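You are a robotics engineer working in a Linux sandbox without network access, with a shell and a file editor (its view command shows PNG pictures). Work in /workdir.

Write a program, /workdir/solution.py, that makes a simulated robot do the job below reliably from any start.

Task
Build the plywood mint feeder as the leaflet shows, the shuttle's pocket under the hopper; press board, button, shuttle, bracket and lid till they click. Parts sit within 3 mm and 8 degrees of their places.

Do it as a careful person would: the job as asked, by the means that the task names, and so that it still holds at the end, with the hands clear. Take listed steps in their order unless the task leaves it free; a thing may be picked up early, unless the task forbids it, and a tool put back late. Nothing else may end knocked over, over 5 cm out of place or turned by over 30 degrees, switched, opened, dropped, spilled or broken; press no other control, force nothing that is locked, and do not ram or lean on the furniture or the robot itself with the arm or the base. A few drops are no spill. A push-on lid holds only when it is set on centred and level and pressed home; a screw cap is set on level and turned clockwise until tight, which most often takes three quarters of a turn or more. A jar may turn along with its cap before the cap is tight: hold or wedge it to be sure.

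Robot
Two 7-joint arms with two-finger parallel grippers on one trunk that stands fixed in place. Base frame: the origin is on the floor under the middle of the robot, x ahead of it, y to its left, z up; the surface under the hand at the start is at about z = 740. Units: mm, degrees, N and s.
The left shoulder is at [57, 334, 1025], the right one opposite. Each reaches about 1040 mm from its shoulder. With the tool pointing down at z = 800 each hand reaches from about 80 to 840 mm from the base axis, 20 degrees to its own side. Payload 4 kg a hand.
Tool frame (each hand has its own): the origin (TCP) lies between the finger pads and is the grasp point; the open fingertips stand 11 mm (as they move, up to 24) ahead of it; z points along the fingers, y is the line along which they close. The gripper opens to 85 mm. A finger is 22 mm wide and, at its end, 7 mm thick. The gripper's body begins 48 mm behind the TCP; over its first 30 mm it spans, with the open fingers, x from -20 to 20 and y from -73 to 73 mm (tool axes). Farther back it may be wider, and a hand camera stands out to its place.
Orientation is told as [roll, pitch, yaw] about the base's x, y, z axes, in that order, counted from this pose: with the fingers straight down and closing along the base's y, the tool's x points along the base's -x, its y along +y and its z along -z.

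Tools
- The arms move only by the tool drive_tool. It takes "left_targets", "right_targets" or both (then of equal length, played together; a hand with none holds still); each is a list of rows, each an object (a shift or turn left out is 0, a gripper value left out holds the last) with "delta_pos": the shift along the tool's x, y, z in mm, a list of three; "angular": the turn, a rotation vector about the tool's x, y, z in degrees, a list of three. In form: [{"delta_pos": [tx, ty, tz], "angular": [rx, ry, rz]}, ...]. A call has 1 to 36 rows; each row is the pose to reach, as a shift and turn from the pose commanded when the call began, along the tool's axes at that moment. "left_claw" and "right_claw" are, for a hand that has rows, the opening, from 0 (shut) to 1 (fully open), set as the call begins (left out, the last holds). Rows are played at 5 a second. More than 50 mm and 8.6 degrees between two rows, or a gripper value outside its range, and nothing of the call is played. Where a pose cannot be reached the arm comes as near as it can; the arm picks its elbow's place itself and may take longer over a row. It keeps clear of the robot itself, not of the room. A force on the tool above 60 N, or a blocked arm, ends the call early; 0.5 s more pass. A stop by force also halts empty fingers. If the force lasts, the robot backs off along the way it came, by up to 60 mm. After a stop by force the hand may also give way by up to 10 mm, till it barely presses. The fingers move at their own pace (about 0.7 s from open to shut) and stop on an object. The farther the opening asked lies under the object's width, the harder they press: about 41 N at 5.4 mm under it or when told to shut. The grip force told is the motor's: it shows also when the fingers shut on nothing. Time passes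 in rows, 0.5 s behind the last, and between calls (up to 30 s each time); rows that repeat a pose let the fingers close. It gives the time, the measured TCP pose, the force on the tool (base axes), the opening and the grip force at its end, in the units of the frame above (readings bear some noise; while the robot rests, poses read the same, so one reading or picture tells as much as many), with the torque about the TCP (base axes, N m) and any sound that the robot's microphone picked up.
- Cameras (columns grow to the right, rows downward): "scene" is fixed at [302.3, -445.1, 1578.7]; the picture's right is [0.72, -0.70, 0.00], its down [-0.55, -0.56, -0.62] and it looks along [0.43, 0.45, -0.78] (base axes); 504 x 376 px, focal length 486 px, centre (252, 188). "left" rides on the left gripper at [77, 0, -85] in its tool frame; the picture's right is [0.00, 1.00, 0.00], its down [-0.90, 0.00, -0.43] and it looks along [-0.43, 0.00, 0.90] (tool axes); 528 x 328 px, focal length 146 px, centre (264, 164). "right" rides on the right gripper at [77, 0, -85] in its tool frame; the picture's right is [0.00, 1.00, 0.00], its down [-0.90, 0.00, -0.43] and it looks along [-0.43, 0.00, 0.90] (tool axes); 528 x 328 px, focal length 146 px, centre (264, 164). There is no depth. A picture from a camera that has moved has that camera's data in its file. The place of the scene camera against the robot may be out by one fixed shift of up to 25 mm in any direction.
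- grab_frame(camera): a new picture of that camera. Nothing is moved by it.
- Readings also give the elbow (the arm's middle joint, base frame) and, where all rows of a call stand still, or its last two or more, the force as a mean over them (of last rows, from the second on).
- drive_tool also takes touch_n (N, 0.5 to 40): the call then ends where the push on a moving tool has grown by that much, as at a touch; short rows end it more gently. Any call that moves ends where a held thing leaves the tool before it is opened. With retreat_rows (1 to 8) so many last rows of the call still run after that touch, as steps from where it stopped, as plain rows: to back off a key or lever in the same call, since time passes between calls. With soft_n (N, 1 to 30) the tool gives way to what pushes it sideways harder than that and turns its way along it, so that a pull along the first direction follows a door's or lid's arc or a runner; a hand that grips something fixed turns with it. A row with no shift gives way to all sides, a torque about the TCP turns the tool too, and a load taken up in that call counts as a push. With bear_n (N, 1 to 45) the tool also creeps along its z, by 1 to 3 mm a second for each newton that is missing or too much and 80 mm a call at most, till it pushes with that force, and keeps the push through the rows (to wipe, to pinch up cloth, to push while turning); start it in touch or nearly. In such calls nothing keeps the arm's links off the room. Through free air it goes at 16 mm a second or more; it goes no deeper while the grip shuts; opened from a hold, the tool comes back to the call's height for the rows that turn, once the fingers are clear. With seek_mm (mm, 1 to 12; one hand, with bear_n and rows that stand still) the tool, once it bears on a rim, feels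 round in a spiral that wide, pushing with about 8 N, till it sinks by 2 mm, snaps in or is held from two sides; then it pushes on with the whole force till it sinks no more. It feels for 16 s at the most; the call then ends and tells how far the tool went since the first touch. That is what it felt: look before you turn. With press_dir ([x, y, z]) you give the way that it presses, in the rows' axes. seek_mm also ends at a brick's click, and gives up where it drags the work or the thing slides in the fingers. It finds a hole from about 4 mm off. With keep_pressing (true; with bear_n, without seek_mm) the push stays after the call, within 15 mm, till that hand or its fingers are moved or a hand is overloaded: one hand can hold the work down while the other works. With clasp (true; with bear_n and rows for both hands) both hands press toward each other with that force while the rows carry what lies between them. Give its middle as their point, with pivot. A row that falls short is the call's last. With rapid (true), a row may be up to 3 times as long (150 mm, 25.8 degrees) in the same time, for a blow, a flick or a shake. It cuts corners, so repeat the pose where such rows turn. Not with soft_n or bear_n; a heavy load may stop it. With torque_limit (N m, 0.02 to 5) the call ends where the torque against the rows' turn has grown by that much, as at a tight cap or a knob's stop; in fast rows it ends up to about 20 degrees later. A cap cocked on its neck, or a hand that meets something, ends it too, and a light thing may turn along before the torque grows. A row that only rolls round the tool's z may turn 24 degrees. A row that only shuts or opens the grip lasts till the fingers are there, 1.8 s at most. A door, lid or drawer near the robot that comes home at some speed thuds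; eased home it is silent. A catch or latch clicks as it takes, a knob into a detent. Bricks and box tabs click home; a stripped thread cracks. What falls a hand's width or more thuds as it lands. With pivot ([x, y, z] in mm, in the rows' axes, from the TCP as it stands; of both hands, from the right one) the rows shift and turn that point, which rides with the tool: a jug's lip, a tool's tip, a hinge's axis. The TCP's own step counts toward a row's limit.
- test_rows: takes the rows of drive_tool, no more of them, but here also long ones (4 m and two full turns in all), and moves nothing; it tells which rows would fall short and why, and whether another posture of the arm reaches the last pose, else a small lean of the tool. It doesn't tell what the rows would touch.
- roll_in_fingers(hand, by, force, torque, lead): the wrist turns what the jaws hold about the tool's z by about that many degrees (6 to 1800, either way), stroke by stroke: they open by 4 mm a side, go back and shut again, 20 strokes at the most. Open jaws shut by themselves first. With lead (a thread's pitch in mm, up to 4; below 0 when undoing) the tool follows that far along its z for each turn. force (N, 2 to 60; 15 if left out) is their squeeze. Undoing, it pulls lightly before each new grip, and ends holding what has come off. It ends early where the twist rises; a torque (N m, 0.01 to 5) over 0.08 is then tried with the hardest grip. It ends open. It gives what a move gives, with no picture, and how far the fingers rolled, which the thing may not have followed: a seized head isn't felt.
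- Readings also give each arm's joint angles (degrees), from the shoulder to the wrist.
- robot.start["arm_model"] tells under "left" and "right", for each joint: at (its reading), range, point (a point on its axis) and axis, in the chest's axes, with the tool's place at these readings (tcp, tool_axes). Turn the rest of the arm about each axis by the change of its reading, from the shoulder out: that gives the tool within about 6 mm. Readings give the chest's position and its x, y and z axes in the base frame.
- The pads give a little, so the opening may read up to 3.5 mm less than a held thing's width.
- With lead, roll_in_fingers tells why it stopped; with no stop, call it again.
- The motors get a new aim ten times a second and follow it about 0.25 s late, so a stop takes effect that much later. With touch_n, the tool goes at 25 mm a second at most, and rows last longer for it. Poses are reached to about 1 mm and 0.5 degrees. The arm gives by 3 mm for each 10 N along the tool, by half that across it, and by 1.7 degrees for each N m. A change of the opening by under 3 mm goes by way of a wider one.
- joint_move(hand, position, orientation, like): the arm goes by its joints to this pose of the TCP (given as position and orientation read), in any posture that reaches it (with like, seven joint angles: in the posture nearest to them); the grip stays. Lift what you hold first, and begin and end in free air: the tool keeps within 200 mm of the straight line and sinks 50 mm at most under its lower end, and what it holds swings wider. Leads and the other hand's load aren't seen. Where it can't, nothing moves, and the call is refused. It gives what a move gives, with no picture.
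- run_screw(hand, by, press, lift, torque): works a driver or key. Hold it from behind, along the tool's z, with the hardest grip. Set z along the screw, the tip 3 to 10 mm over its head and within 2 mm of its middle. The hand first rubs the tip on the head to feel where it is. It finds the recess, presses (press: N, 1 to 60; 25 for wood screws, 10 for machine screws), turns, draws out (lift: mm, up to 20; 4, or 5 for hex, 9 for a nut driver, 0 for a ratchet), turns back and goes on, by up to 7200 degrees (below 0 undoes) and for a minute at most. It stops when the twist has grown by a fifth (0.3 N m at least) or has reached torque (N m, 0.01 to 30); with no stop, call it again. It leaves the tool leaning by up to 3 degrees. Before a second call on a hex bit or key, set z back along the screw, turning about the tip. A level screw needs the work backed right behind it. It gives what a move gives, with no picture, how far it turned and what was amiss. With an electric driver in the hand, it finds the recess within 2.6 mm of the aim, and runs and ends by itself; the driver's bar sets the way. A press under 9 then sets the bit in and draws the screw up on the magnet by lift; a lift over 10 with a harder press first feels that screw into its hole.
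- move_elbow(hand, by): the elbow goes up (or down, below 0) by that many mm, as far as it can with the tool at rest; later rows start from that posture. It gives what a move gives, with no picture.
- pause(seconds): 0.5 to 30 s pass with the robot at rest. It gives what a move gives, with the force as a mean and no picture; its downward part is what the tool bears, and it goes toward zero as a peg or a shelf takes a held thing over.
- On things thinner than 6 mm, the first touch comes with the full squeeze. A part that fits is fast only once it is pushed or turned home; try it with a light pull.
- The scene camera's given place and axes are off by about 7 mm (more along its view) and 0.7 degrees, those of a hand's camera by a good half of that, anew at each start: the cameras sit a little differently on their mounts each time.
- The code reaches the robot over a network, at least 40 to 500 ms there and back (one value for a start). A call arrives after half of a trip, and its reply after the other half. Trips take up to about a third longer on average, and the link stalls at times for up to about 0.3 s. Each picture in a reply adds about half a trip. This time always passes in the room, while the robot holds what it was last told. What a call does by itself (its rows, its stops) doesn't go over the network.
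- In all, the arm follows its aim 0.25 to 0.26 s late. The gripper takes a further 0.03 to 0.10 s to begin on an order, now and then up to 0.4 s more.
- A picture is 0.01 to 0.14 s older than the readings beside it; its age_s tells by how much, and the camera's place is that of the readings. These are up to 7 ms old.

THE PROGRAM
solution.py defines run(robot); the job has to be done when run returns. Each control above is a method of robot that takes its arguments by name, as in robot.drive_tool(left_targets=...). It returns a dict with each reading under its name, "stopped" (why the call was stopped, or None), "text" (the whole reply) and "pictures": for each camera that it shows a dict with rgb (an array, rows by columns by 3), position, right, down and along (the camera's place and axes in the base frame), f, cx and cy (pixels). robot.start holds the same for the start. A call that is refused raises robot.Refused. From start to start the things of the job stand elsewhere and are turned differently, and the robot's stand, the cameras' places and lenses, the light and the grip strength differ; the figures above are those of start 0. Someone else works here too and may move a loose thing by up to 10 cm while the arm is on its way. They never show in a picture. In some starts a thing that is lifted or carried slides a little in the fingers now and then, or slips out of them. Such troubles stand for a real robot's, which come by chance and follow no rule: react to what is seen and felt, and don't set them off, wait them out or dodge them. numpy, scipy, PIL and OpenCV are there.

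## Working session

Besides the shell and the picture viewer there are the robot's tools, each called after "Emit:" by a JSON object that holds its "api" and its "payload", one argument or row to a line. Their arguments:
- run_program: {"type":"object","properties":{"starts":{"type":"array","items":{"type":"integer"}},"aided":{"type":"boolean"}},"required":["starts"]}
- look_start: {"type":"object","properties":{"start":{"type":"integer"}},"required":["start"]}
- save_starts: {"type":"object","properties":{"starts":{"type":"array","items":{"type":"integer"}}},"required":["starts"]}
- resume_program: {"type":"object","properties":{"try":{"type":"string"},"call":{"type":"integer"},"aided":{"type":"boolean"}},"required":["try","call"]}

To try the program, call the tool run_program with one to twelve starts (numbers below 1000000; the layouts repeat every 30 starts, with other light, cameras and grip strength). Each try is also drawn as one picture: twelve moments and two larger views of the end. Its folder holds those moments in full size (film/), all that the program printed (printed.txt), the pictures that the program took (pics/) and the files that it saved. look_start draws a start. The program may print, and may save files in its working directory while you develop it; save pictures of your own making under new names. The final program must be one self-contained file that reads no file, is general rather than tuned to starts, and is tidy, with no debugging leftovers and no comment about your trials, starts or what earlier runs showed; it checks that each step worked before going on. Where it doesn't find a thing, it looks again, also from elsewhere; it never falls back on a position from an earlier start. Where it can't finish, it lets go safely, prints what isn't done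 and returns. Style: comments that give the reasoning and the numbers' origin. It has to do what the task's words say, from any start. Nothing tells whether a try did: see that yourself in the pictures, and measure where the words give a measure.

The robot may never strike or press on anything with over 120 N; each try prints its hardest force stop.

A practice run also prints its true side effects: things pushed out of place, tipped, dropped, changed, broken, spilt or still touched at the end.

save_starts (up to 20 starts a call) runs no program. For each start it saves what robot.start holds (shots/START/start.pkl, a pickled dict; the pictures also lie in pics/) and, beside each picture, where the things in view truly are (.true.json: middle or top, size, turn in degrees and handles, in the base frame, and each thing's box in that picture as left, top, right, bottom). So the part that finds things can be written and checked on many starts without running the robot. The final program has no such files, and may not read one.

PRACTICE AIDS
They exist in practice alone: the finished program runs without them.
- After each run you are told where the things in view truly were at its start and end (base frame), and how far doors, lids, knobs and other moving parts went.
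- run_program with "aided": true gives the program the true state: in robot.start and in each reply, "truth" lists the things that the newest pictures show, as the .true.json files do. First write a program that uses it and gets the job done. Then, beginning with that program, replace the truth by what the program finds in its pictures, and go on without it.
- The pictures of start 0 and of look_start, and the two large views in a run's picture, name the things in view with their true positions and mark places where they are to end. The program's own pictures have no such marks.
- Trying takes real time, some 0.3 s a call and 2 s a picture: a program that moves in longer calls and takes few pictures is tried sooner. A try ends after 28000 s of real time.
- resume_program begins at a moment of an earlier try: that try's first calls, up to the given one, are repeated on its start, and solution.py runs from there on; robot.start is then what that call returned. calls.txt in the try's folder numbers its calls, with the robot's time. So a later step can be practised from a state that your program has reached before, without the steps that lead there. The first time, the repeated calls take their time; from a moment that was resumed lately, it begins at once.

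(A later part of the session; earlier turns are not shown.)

```bash
cd /workdir && sed -n 1,330p src/g_job.py
```

```text
# ---------------------------------------------------------------------------
# The job
# ---------------------------------------------------------------------------

class Step:
    """A part's seat in the base's frame, and how far it is pushed in from its first touch.

    A part that has to click comes with the point of it at which it can be pressed home. `host` is
    the part whose play it has to follow.
    """

    def __init__(self, kind, seat, depth, click_point=None, host=None):
        self.kind, self.seat, self.depth = kind, shift(*seat), depth
        self.click_point, self.host = click_point, host
        self.part, self.clicked, self.tries = None, False, 0


def leaflet_steps():
    bracket = Step(BRACKET, (22, 30, 79), 8, (38, 0, 20))
    return [Step(BOARD, (-38, -36, 19), 4, (0, 0, 4)), Step(BUTTON, (52, -36, 15), 10, (0, 0, 23)),
            Step(CUP, (-31, 22, 15), 2), Step(SERVO, (5.5, 53, 49), 10),
            Step(WALL, (-76, 34, 4), 11), Step(WALL, (76, 34, 4), 11), Step(DECK, (0, 34, 73), 10),
            Step(SHUTTLE, (0, 53, 79.6), 4, (-2, 2, 17.6)), bracket,
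            Step(TUBE, (22, 30, 87.5), 13, host=bracket), Step(LID, (22, 30, 163.5), 9, (0, 0, 11.8), bracket)]


# Where the hands look from (x, y, z, yaw, tilt): over the leaflet's top, then lower for the detail.
HIGH_STATIONS = ((450, 120, 1080, 0, 0), (540, 150, 1060, 5, 30), (500, 380, 1080, 60, 0), (600, 330, 1060, 45, 25))
LOW_STATIONS = ((600, 350, 920, 90), (610, 200, 920, 135), (450, 330, 920, 180), (450, 80, 920, 90))
SEARCH_ORDER = (BASE, DECK, WALL, WALL, RACK, BOARD, STAND, CUP, TUBE, SHUTTLE, BRACKET, BUTTON, LID, SERVO, PAD)
# Where a part is tried, beside its seat: there twice, then on a ring as wide as the seats' lead-ins.
FEELING = [(0, 0), (0, 0), *circle(1.7, corners=6)[[0, 3, 1, 4, 2, 5]]]
FOUND = 0.3  # wrong poses get a merit of 0.27 at most
EXPECTED = 0.2  # this is enough where the thing is expected anyway, and nothing else fits better


def top_of(thing):
    return apply(thing.pose, thing.kind.shape.corners)[:, 2].max()


def over(thing, tool, opening):
    """The tool's pose, lifted till the fingers are 22 mm over the thing."""
    return shift(z=top_of(thing) + 22 - apply(tool, hand_points(round(opening)))[:, 2].min()) @ tool


class Job:
    def __init__(self, robot):
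        self.sounds, self.failures = collections.Counter(), collections.Counter()
        self.arms = [Arm(robot, side, self.sounds) for side in ("left", "right")]
        self.kit = [Thing(kind) for kind in (LEAFLET, *SEARCH_ORDER)]
        self.leaflet, self.base = self.kit[:2]
        self.steps, self.area, self.base_handy = leaflet_steps(), None, False
        self.chance = np.random.default_rng(0)

    @property
    def things(self):
        """Those whose places are known."""
        return [thing for thing in self.kit if not (thing.lost or thing.seat is not None and self.base.lost)]

    @property
    def holder(self):
        return next((arm for arm in self.arms if arm.held), None)

    def others(self, thing):
        return [other for other in self.things if other is not thing]

    def partner(self, arm):
        return self.arms[arm is self.arms[0]]

    def travel(self, arm, target, opening=None):
        other = self.partner(arm)
        arm.travel(target, [*self.things, hand_at(other.pose, other.opening)], opening)

    def park(self, arm):
        if gap(arm.pose, arm.parking)[0] > 30:
            self.travel(arm, arm.parking)

    def go(self, arm, target, opening=None):
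        self.park(self.partner(arm))
        self.travel(arm, target, opening)

    def put(self, thing, pose):
        """Notes where a thing is. The base takes along what is built on it."""
        thing.pose, thing.lost = pose, False
        for part in self.kit if thing is self.base else ():
            if part.seat is not None:
                part.pose = pose @ part.seat

    # --- Finding things ---

    def get_ready(self):
        """Lifts the hands over everything, and brings each arm into the posture that the plans assume."""
        for arm in self.arms:
            arm.follow([shift(-30, 0, 1100 - arm.pose[2, 3]) @ arm.pose], opening=85)
        for arm in self.arms:
            if arm.joints[1] < 0 or arm.joints[6] < 0:
                arm.note(arm.call("joint_move", hand=arm.side, position=[400, 300 * arm.sign, 1100],
                                  orientation=[0, 0, 45 * arm.sign], like=[-20, 22, -45, 90, 15, 80, 110]))
            arm.follow([arm.parking])

    def look_from(self, stations):
        """A view from each (arm, pose) that there is a way to."""
        views = []
        for arm, pose in stations:
            if self.holder in (arm, None) and arm.route(arm.pose, pose, self.others(arm.held), arm.load):
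                self.go(arm, pose, None if arm.held else 85)
                views.append(arm.look())
        return views

    def survey(self):
        """Looks over the whole mat, learns how the cameras sit and finds the kit."""
        views = []
        for stations, arms in ((HIGH_STATIONS, self.arms), (LOW_STATIONS, self.arms[::-1])):
            views += self.look_from([(arm, arm.own(*station)) for arm in arms for station in stations])
            self.area = mat_area(views)
            pose = find_leaflet(views, self.area)
            if pose is not None:
                self.put(self.leaflet, pose)
        for thing in self.kit[1:]:
            pose, worth = search(thing.kind, views, self.things, self.area)
            dbg(f"found {thing.kind.name} {worth:.2f}")  #D
            # Until the base has shown the cameras' errors, nothing fits well.
            if worth > (FOUND if thing.kind.pinches and thing is not self.base else FOUND / 2):
                self.put(thing, pose)
                if thing is self.base:
                    calibrate([thing], [(4, 4, 0, 0, 0, 2)], views, (8, 6, 5, 4, 3, 3, 2, 2))
        sharp = [thing for thing in self.things if thing.kind not in (LEAFLET, TUBE, STAND, PAD)]
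        calibrate(sharp, [doubt_of(thing.kind, thing.pose, 3) for thing in sharp], views, (3, 2, 2))

    def safe_height(self, arm):
        """The TCP's height at which the hand and its load pass over the feeder and any loose part."""
        top = max([TABLE + TUBE.shape.high[2]] + [top_of(thing) for thing in self.kit if thing.seat is not None])
        return top + 30 + max(24, arm.load[:, 2].max() if arm.held else 0)

    def stations_round(self, point):
        """Three poses from which the nearer hand sees that place."""
        arm = self.holder or self.arms[int(point[1] < 0)]
        way = (point - arm.shoulder) * (1, 1, 0)
        place = arm.shoulder + unit(way) * np.clip(np.linalg.norm(way), 380, 610)
        ahead = math.degrees(math.atan2(way[1], way[0])) + 180
        return [(arm, shift(*place[:2], self.safe_height(arm) + 20) @ turn(z=ahead + side) @ TOOL_DOWN)
                for side in (-115, 0, 115)]

    def near(self, point, radius):
        return self.area & (np.hypot(MAP_X - point[0], MAP_Y - point[1]) < radius)

    def stations_all_over(self):
        """Poses like those of the survey, but never the same twice, so as to see behind things."""
        return [(arm, shift(*self.chance.uniform(-40, 40, 2)) @ arm.own(x, y, max(z, self.safe_height(arm)), *angles))
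                for arm in self.arms for x, y, z, *angles in LOW_STATIONS + HIGH_STATIONS[1::2]]

    def find_again(self, thing):
        """Looks for a lost thing round its last place, then over the whole mat, and then round the
        place that has looked most like it."""
        kind, things, views = thing.kind, self.others(self.holder and self.holder.held), []
        thing.strayed, pose = True, thing.pose
        for closely, enough in ((True, 0.4), (False, 0.5), (True, FOUND)):
            if closely and pose is None:
                continue
            middle = apply(pose, kind.shape.centre) if closely else None
            views += self.look_from(self.stations_round(middle) if closely else self.stations_all_over())
            area = self.near(middle, 200) if closely else self.area
            pose, worth = search(kind, views, things, area)
            if thing.pose is not None:  # it may be in its seat, or wherever else it was
                there = refit(kind, thing.pose, views[:3], things, thing is not self.base)
                pose, worth = there if there[1] > worth + 0.05 else (pose, worth)
            if thing is not self.base:
                pose, worth = search_fallen(kind, views, things, area, (pose, worth))
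            dbg(f"find again {kind.name} {worth:.2f} {None if pose is None else (pose[:3, 3], round(heading(pose)), round(lean(pose)))} {dbg_off(kind, pose)}")  #D
            for view in views[-3:]:  #D
                dbg_view(self, view, "again", [] if pose is None else [(kind.shape, pose)], bodies(self.things))  #D
            if worth > enough:
                return self.put(thing, on_mat(kind, pose))
        raise Trouble(f"the {kind.name} was not found")

    def confirm(self, thing, view):
        """Fits a loose thing anew in a close view; tells whether it lies the way round that was thought.

        Some things look much the same after a half turn, and any may have been moved by 10 cm.
        """
        kind, others, options = thing.kind, self.others(thing), []
        for pose in [thing.pose] + [flipped(kind, thing.pose, 2)] * (kind in (BOARD, SERVO, DECK)):
            pose = fit(kind.shape, pose, [view], doubt_of(kind, pose, 3) * (1, 1, 0.1, 0.5, 0.5, 1), bodies(others))
            options.append((pose, merit(kind, pose, [view], others)))
        pose, worth = max(options, key=lambda option: option[1])
        moved = worth < 0.55 and search(kind, [view], others, self.near(thing.middle, 130))[1] > worth + 0.12
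        dbg(f"confirm {kind.name} {[round(float(o[1]), 2) for o in options]} moved {np.round(gap(pose, thing.pose), 1)} {moved} {dbg_off(kind, pose)}")  #D
        dbg_view(self, view, "confirm", [(kind.shape, pose)], bodies(others))  #D
        if moved or worth < EXPECTED:
            thing.lost = True
            raise Trouble(f"the {kind.name} is not where it was")
        if worth < 0.4:  # too little shows for this one view to overrule what was known
            pose = thing.pose
        if kind is LID and thing.strayed:
            pose = lid_way_up(pose, view)
        angle = gap(pose, thing.pose)[1]
        self.put(thing, pose)
        return angle < 90

    # --- Handling ---

    def see_grip(self, arm, view, grip, doubt, reaches):
        """Fits the held thing in its hand's view, from that pose in the hand; gives the pose and its merit."""
        kind, others = arm.held.kind, self.others(arm.held)
        pose = fit(kind.shape, view.tool @ grip, [view], doubt, bodies(others), reaches, view.tool[:3, :3])
        return inv(view.tool) @ pose, merit(kind, pose, [view], others)

    def track_grip(self, arm, view):
        """Follows a part that has slid along the fingers or has turned between the pads, and tells
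        whether it shows there at all. Light and background alone favour a slid pose by up to 0.08, and
        a turned one, with its three freedoms, by up to 0.2."""
        reaches = (8, 6, 4, 3, 2, 2)
        still, slid, turned = (self.see_grip(arm, view, arm.seen, *how) for how in (
            (np.zeros(6), ()), ((0, 0, 3, 0, 0, 0), reaches), ((3, 0, 2, 0, 5, 0), reaches)))
        seen = turned if slid[1] < min(0.5, turned[1] - 0.2) else slid if slid[1] > still[1] + 0.09 else still
        dbg_grip(self, arm, view, "hover", [still, slid, turned], seen)  #D
        arm.grip, arm.seen = seen[0] @ inv(arm.seen) @ arm.grip, seen[0]
        arm.held.pose = arm.pose @ arm.grip
        return max(slid[1], turned[1]) > 0.1

    def take(self, move):
        arm, thing, pinch = move.arm, move.thing, move.pinch
        opening = pinch.width + TAKE_PLAY
        self.failures[move.manner] += 1  # till it has worked
        self.go(arm, over(thing, move.take, opening), opening)
        if not self.confirm(thing, arm.look()):
            raise Trouble(f"the {thing.kind.name} lies the other way round")
        tool = thing.pose @ move.held
        arm.settle(shift(z=-16) @ over(thing, tool, opening), 1.2)
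        for _ in range(2):
            if gap(arm.pose, tool)[0] > 1.5 and abs(arm.force[2]) < 3:
                arm.follow([tool], 4, touch_n=8)
        dbg(f"take {thing.kind.name} {arm.side} tilt {move.tilt:.0f}/{lean(tool @ TOOL_DOWN):.0f} pinch {pinch.cost:.1f} w {pinch.width:.0f} cost {move.cost:.1f} off {(inv(tool) @ arm.pose)[:3, 3]}")  #D
        thing.lost = True  # unless all goes well, the fingers may have pushed it
        if arm.pose[2, 3] > tool[2, 3] + 3:
            raise Trouble(f"the fingers did not get round the {thing.kind.name}")
        arm.fingers(pinch.width - 4.5 if pinch.thin else 0)  # 5.4 mm under the width gives the full force
        grip = inv(arm.pose) @ thing.pose
        middle, line = apply(grip, pinch.middle), grip[:3, :3] @ move.held[:3, 1]
        # The pads give by up to 3.5 mm; in a makeshift hold the part may also turn to a narrower side.
        if not (arm.grips and -3.5 - 0.2 * pinch.width * (pinch.cost > POOR) < arm.opening - pinch.width < 3):
            dbg(f"  opening {arm.opening} for {pinch.width}")  #D
            arm.fingers(opening)
            raise Trouble(f"the fingers did not close on the {thing.kind.name}")
        # The pads bring the part to their middle, and turn flat sides square to them.
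        square = np.eye(4) if pinch.line is None else swing(line, np.array(Y_LINE))
        arm.grip = shift(middle[0], 0, middle[2]) @ square @ shift(*-middle) @ grip
        arm.held, arm.width, thing.lost = thing, arm.opening, False
        self.failures[move.manner] -= 1
        view = arm.look()
        arm.seen = self.see_grip(arm, view, arm.grip, (2, 1, 0, 1, 2, 2), (4, 3, 2, 2, 2))[0]
        dbg_grip(self, arm, view, "taken", [self.see_grip(arm, view, g, np.zeros(6), ()) for g in (arm.grip, arm.seen)], None)  #D

    def let_go(self, arm):
        thing, arm.held = arm.held, None
        arm.fingers(arm.width + LEAVE_PLAY)
        arm.follow([over(thing, arm.pose, arm.opening)], 12)

    def set_down(self, arm, goal, stays):
        """Lowers the held thing till it touches and lets go. Unless it `stays` so, it is looked for anew."""
        thing = arm.held
        self.go(arm, shift(z=20) @ goal @ inv(arm.grip))
        self.track_grip(arm, arm.look())
        arm.settle(shift(z=6) @ goal @ inv(arm.grip), 2)
        arm.press(4, 2.4)
        dbg(f"set down {thing.kind.name} lean {lean(goal):.0f} off {(thing.pose - goal)[:3, 3]} force {arm.force}")  #D
        thing.lost = True
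        self.let_go(arm)
        if stays:
            self.put(thing, shift(*(thing.pose - goal)[:2, 3]) @ goal)
            self.confirm(thing, arm.look())

    def proper_takes(self, thing):
        return takes(self.arms, thing, proper_grasps(thing.kind, thing.pose), self.things, self.failures)

    def move_aside(self, thing, arms):
        """Brings a thing to where one of the arms takes it easily.

        Best, it is set down as it belongs on the mat. A hand can't turn it over in one go, so next best
        is as near to upright as it gets: it topples the rest of the way, or comes to lie on its side.
        Failing that it is moved just as it lies. The more often it has been moved in vain, the more the
        choice of its place and heading is left to chance.
        """
        kind, proper = thing.kind, self.proper_takes(thing)
        makeshift = functools.cache(lambda: takes(self.arms, thing, makeshift_grasps(kind, thing.pose),
                                                  self.things, self.failures)[:96])
        partly = [functools.partial(Move.leaning, angle=angle) for angle in (30, 55, 70, 90)
                  if angle < lean(thing.pose) - 30 and kind is not WALL]
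        for number, rest in enumerate([lambda _: kind.rests[0], *partly, lambda _: thing.pose]):
            places = [(cost + self.chance.uniform(0, thing.moves), place) for cost, place in
                      spare_places(arms, thing, room_needed(kind, number == 0), self.things, self.area)]

            def goals_for(move):
                turns = twins(kind) if number == 0 and kind is WALL else [np.eye(4)]
                attitudes = [kind.grounded(rest(move) @ twin) for twin in turns]
                return [(cost, place @ attitude) for cost, place in places for attitude in attitudes]

            move = first_move(proper, goals_for, self.things) or first_move(makeshift(), goals_for, self.things)
            if move:
                self.take(move)
                thing.moves += 1
                return self.set_down(move.arm, move.goal, number == 0)
        raise Trouble(f"there is no way to take the {kind.name}")

    def put_away(self, arm):
        thing, kind = arm.held, arm.held.kind
        for rest in (kind.rests[0], thing.pose):
            places = spare_places([arm], thing, room_needed(kind, rest is kind.rests[0]), self.things, self.area)
            goal = best_drop(arm, [(cost, place @ kind.grounded(rest)) for cost, place in places], self.things)
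            if goal is not None:
                return self.set_down(arm, goal, rest is kind.rests[0])
        raise Trouble(f"there is no place for the {kind.name}")

    def fetch_base(self):
        """Brings the base to where both hands reach all of it, if it isn't there and there is room."""
        places = base_places(self.arms, self.base, self.things, self.area)
        self.base_handy = any(pose is self.base.pose for _, pose in places)
        if places and not self.base_handy:
            move = best_move(self.proper_takes(self.base), lambda _: places[:200], self.things)
            if move:
                self.take(move)
                self.set_down(move.arm, move.goal, True)
                self.base_handy = True

    # --- Building ---

    def missing_clicks(self):
        clicking = sum(step.click_point is not None and step.part is not None for step in self.steps)
```

```bash
cd /workdir && sed -n 330,620p src/g_job.py
```

```text
        clicking = sum(step.click_point is not None and step.part is not None for step in self.steps)
        return clicking - self.sounds["snap"] + self.sounds["pop"]

    def track_base(self, views):
        others = self.others(self.base)
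        pose = fit(BASE.shape, self.base.pose, views, (3, 3, 0, 0, 0, 2), bodies(others))
        worth = merit(BASE, pose, views, others)
        dbg(f"  base {worth:.2f} shift {(pose - self.base.pose)[:2, 3]} turn {wrap(heading(pose) - heading(self.base.pose)):.2f} {dbg_off(BASE, pose)}")  #D
        if worth < 0.5:  # the base is large and sharp, and gets over 0.6 in its right place
            self.base.lost = True
            raise Trouble("the base is not where it was")
        self.put(self.base, pose)

    def seats(self, step):
        """The poses in the base's frame at which the step's part is right."""
        seat = step.seat
        if step.host:
            play = step.host.part.seat @ inv(step.host.seat)
            seat = shift(*(apply(play, seat[:3, 3]) - seat[:3, 3])[:2]) @ seat
        return [seat @ twin for twin in twins(step.kind)]

    def misfit(self, step, pose):
        """How far that pose is from the step's seat, as a share of the 3 mm and 8 degrees allowed."""
        local, centre = inv(self.base.pose) @ pose, step.kind.shape.centre
        angle = min(gap(local, seat)[1] for seat in self.seats(step)) if step.kind.folds else lean(local)
        return max(np.linalg.norm(apply(local, centre) - apply(self.seats(step)[0], centre)) / 3, angle / 8)

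    def insert(self, arm, step, seat, beside):
        """Sets the held part on its seat, or that far beside it, and tells whether it went in.

        5 N seats a part that is over its place, and is too little to shove the base or to turn the part
        in the fingers. Only a part that has entered and has yet to click is pressed harder. What the
        bracket bears is not pressed at all, since that levers it off its pegs: it drops the last 3 mm.
        """
        thing = arm.held

        def at(height):
            return self.base.pose @ shift(*beside, height) @ seat @ inv(arm.grip)

        def height():
            return thing.pose[2, 3] - TABLE - seat[2, 3]

        def tell(what, reply=None):  #D
            dbg(f"  {what}: {(inv(self.base.pose @ seat) @ thing.pose)[:3, 3]} {rotvec(inv(self.base.pose @ seat) @ thing.pose)} F {arm.force} o {arm.opening} {dbg_extra(reply)}")  #D

        self.go(arm, at(step.depth + 16))
        view = arm.look()
        self.track_base([view])
        if not self.track_grip(arm, view):
            raise Trouble(f"the {step.kind.name} is not between the pads")
        arm.settle(at(step.depth + 3.5), 0.5, arm.grip[:3, 3])
        tell("settled")  #D
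        snaps = self.sounds["snap"]
        if step.host:
            arm.follow([shift(z=3 - height()) @ arm.pose] * 2, 1.5, touch_n=3)
            tell("lowered", dbg_last())  #D
        for force, seconds in () if step.host else ((5, 3), (10, 1.6), (16, 1.2)):
            arm.press(force, seconds)
            tell(f"{force} N", dbg_last())  #D
            step.clicked = self.sounds["snap"] > snaps
            if step.clicked or step.click_point is None or height() > step.depth - 1.5:
                break
        return step.clicked or -4 < height() < step.depth / 2 + 0.5

    def side_views(self, arm):
        """Views from where the hand is and from 90 mm beside that, which together give heights to 1 mm."""
        poses = [shift(z=rise) @ arm.pose @ shift(y=side) for rise in (15, 50, 90) for side in (-90, 90)]
        costs = [pose_cost(arm, shift(z=-12) @ pose, arm.opening, self.things) + pose[2, 3] / 50 for pose in poses]
        views = [arm.look()]
        if min(costs) < np.inf and arm.route(arm.pose, poses[np.argmin(costs)], self.things):
            self.go(arm, poses[np.argmin(costs)])
            views.append(arm.look())
        return views

    def accept(self, step, thing, pose):
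        """Notes a part as built in. Its seat sets its height and keeps it level; the rest is play."""
        local = inv(self.base.pose) @ pose
        middle = apply(local, step.kind.shape.centre)
        seat = shift(z=step.seat[2, 3]) @ turn(z=heading(local) * bool(step.kind.folds))
        thing.seat = shift(*(middle - apply(seat, step.kind.shape.centre))[:2]) @ seat
        thing.pose, thing.lost, step.part = self.base.pose @ thing.seat, False, thing

    def install(self, arm, step):
        """Puts the held part in, lets go of it and looks whether it is in its place."""
        thing = arm.held
        goal = best_drop(arm, [(0, self.base.pose @ seat) for seat in self.seats(step)], self.things)
        if goal is None:
            raise Trouble(f"the {arm.side} hand can't bring the {thing.kind.name} to its place")
        seat = inv(self.base.pose) @ goal
        if not any(self.insert(arm, step, seat, beside) for beside in FEELING):
            raise Trouble(f"the {thing.kind.name} did not go into its place")
        self.let_go(arm)
        self.put(thing, self.base.pose @ seat)
        if step.clicked:
            self.accept(step, thing, thing.pose)
        views = self.side_views(arm)
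        self.track_base(views)
        pose, worth = refit(thing.kind, self.base.pose @ seat, views, self.others(thing), True, 1.5)
        dbg(f"  seated {thing.kind.name} {worth:.2f} misfit {self.misfit(step, pose):.2f} {(inv(self.base.pose @ seat) @ pose)[:3, 3]} {rotvec(inv(self.base.pose @ seat) @ pose)} {dbg_off(thing.kind, pose)} {dbg_off(thing.kind, self.base.pose @ seat)}")  #D
        for view in views:  #D
            dbg_view(self, view, "seated", [(thing.kind.shape, pose)], bodies(self.others(thing)))  #D
        if worth > EXPECTED and self.misfit(step, pose) < 1:
            self.accept(step, thing, pose)
        elif not step.clicked:
            thing.lost = True
            raise Trouble(f"the {thing.kind.name} does not look right in its place")

    def prod_plan(self, step):
        """The (arm, pose) that presses a part home, and one that first holds its host down from the
        side, if it has a host and there is room for both hands. Either may be None."""
        point, tilts = apply(step.part.pose, step.click_point), (-35, -20, 0, 20, 35)
        if step.host:
            hold = apply(step.host.part.pose, step.host.click_point)
            for helper, brace in prod_poses(self.arms, hold, self.things, (-45, 45))[:12]:
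                things = [*self.things, hand_at(brace, 0)]
                for arm, tool in prod_poses([self.partner(helper)], point, things, tilts)[:1]:
                    uncrossed = arm.sign * (arm.posture(tool)[0] - helper.posture(brace)[0])[1] > 150
                    if uncrossed and arm.route(arm.parking, shift(z=25) @ tool, things):
                        return (arm, tool), (helper, brace)
        return next(iter(prod_poses(self.arms, point, self.things, tilts)), None), None

    def prod(self, step):
        """Presses on a part with shut fingertips, harder and harder till it clicks, unless it is covered."""
        prod, brace = self.prod_plan(step)
        if not prod:
            return
        arm, tool = prod
        if brace:
            self.go(brace[0], shift(z=25) @ brace[1], 0)
            brace[0].settle(shift(z=6) @ brace[1], 1.2)
            brace[0].press(12, 2, keep_pressing=True)
            dbg(f"brace {brace[0].side} {brace[1][:3, 2]} {(brace[0].pose - brace[1])[:3, 3]} {brace[0].force} {dbg_extra(dbg_last())}")  #D
        (self.travel if brace else self.go)(arm, shift(z=25) @ tool, 0)
        arm.settle(shift(z=6) @ tool, 1.2)
        snaps = self.sounds["snap"]
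        for force in (4, 10, 16):
            if self.sounds["snap"] == snaps:
                arm.press(force, 2)
                dbg(f"prod {step.kind.name} {arm.side} {force} N {(arm.pose - tool)[:3, 3]} {arm.force} {dbg_extra(dbg_last())}")  #D
        step.clicked |= self.sounds["snap"] > snaps
        arm.follow([shift(z=25) @ arm.pose], 12)
        if brace:
            self.park(arm)
            brace[0].follow([shift(z=25) @ brace[0].pose], 12)

    def press_home(self):
        """Presses on the clicking parts till as many have snapped as are built in: first on those that
        have not clicked yet. What pops out is most likely the bracket, also while the lid is pressed."""
        steps = [step for step in self.steps if step.part and step.click_point]
        bracket = [step for step in steps if step.kind is BRACKET]
        for step in [step for step in steps if not step.clicked] + bracket + steps[::-1] + bracket:
            if self.missing_clicks() > 0:
                self.prod(step)
        self.sounds["snap"] += self.missing_clicks()  # all are pressed now, heard or not

    def build(self, step):
        """One try at a step: the part goes into its place, or first to where it can be taken upright."""
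        if self.holder and self.holder.held.kind is step.kind:
            return self.install(self.holder, step)
        if not self.base_handy and step.kind in (BOARD, BUTTON, CUP):  # later on it carries loose parts
            self.fetch_base()
        parts = [thing for thing in self.things if thing.kind is step.kind and thing.seat is None]
        for part in parts:
            if self.misfit(step, part.pose) < 1.3:  # it was lost from sight, and is in its place after all
                return self.accept(step, part, part.pose)
        # Of two walls, one that is already over the base goes first.
        parts = [part for part in parts if np.linalg.norm(part.middle - self.base.middle) < 110] or parts
        goals = [(0, self.base.pose @ seat) for seat in self.seats(step)]
        moves = sorted((move for part in parts for move in self.proper_takes(part)), key=lambda move: move.cost)
        # A wall can't be stood on the mat, so it goes in however the hand has to lean.
        move = best_move([move for move in moves if move.tilt < 20 or step.kind is WALL], lambda _: goals, self.things)
        if move:
            self.take(move)
            return self.install(move.arm, step)
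        there = apply(goals[0][1], step.kind.pinches[0].middle)
        arms = [arm for arm in self.arms if handy([arm], there) < 1] or self.arms
        self.move_aside(moves[0].thing if moves else parts[0], arms)

    def inspect(self):
        """Looks the feeder over. A part that is seen to be out of its place is to be put in again."""
        views = self.look_from(self.stations_round(self.base.middle))
        self.track_base(views)
        for view in views:  #D
            dbg_view(self, view, "inspect", [], bodies(self.things))  #D
        for step in (step for step in self.steps if step.part):
            part, others = step.part, self.others(step.part)
            pose, worth = refit(step.kind, part.pose, views, others, True, 1.5)
            showing = sum(len(view.edges(*part.body, bodies(others), 2)[0]) for view in views)
            dbg(f"  inspect {step.kind.name} {worth:.2f} misfit {self.misfit(step, pose):.2f} showing {showing} {dbg_off(step.kind, pose)}")  #D
            if worth < EXPECTED and showing > 100:
                pose, worth = search_fallen(step.kind, views, others, self.near(part.middle, 250), (pose, worth))
            if worth > 0.45 and self.misfit(step, pose) > 1.5:
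                print(f"The {step.kind.name} has come out of its place.")
                dbg(f"OUT OF PLACE {step.kind.name} {worth:.2f} {self.misfit(step, pose):.2f} {dbg_off(step.kind, pose)}")  #D
                part.pose, part.seat, step.part, step.clicked = pose, None, None, False

    # --- When things go wrong ---

    def lift_hands(self):
        for arm in self.arms:
            if arm.pose[2, 3] < self.safe_height(arm):
                arm.follow([shift(z=self.safe_height(arm) - arm.pose[2, 3]) @ arm.pose], 15)

    def recover(self):
        """Lifts the hands, puts down what they hold and finds what is lost. If it is only the base that
        has moved, a part may stay in the hand. What has come down near the feeder may have struck it."""
        self.lift_hands()
        if self.base.lost:
            self.find_again(self.base)
        elif self.holder:
            self.put_away(self.holder)
        for thing in self.kit:
            if thing.lost and thing.kind.pinches:
                over_base = thing.pose is not None and np.linalg.norm((thing.middle - self.base.middle)[:2]) < 130
                self.find_again(thing)
                if over_base and not self.holder:
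                    self.inspect()

    def persist(self, action):
        """Does the action, after setting right what went wrong with it, till it gets through."""
        troubles = collections.Counter()
        while True:
            try:
                if troubles or any(thing.lost and thing.kind.pinches for thing in self.kit):
                    self.recover()
                return action()
            except Trouble as trouble:
                troubles[str(trouble)] += 1
                if troubles[str(trouble)] > 4 or sum(troubles.values()) > 10:
                    raise
                print(f"Trying again: {trouble}.")
                dbg(f"TROUBLE {trouble}")  #D

    def advance(self):
        """One try at the first step that is still to be done."""
        step = self.undone[0]
        step.tries += 1
        if step.tries > 16:
            raise Trouble(f"the {step.kind.name} has been tried too often")
        self.build(step)

    @property
    def undone(self):
        return [step for step in self.steps if step.part is None]

    def stand_down(self):
        """Lets go of what is held, on the mat if it can, and takes both hands out of the way."""
        with contextlib.suppress(Trouble):
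            self.lift_hands()
            if self.holder:
                self.put_away(self.holder)
        with contextlib.suppress(Trouble):
            if arm := self.holder:
                arm.follow([shift(z=TABLE - arm.pose[2, 3]) @ arm.pose], 10, touch_n=3)
                self.let_go(arm)
        for arm in self.arms:
            with contextlib.suppress(Trouble):
                self.park(arm)


def run(robot):
    job = Job(robot)
    dbg_start(job)  #D
    try:
        job.get_ready()
        job.survey()
        while job.undone:
            job.persist(job.advance)
            job.persist(job.press_home)
            if not job.undone:
                job.persist(job.inspect)
    except Trouble as trouble:
        print(f"Giving up: {trouble}.")
    finally:
        job.stand_down()
    print("Not put in: " + ", ".join(step.kind.name for step in job.undone) if job.undone else "The feeder is built.")
    dbg_final(job)  #D
```

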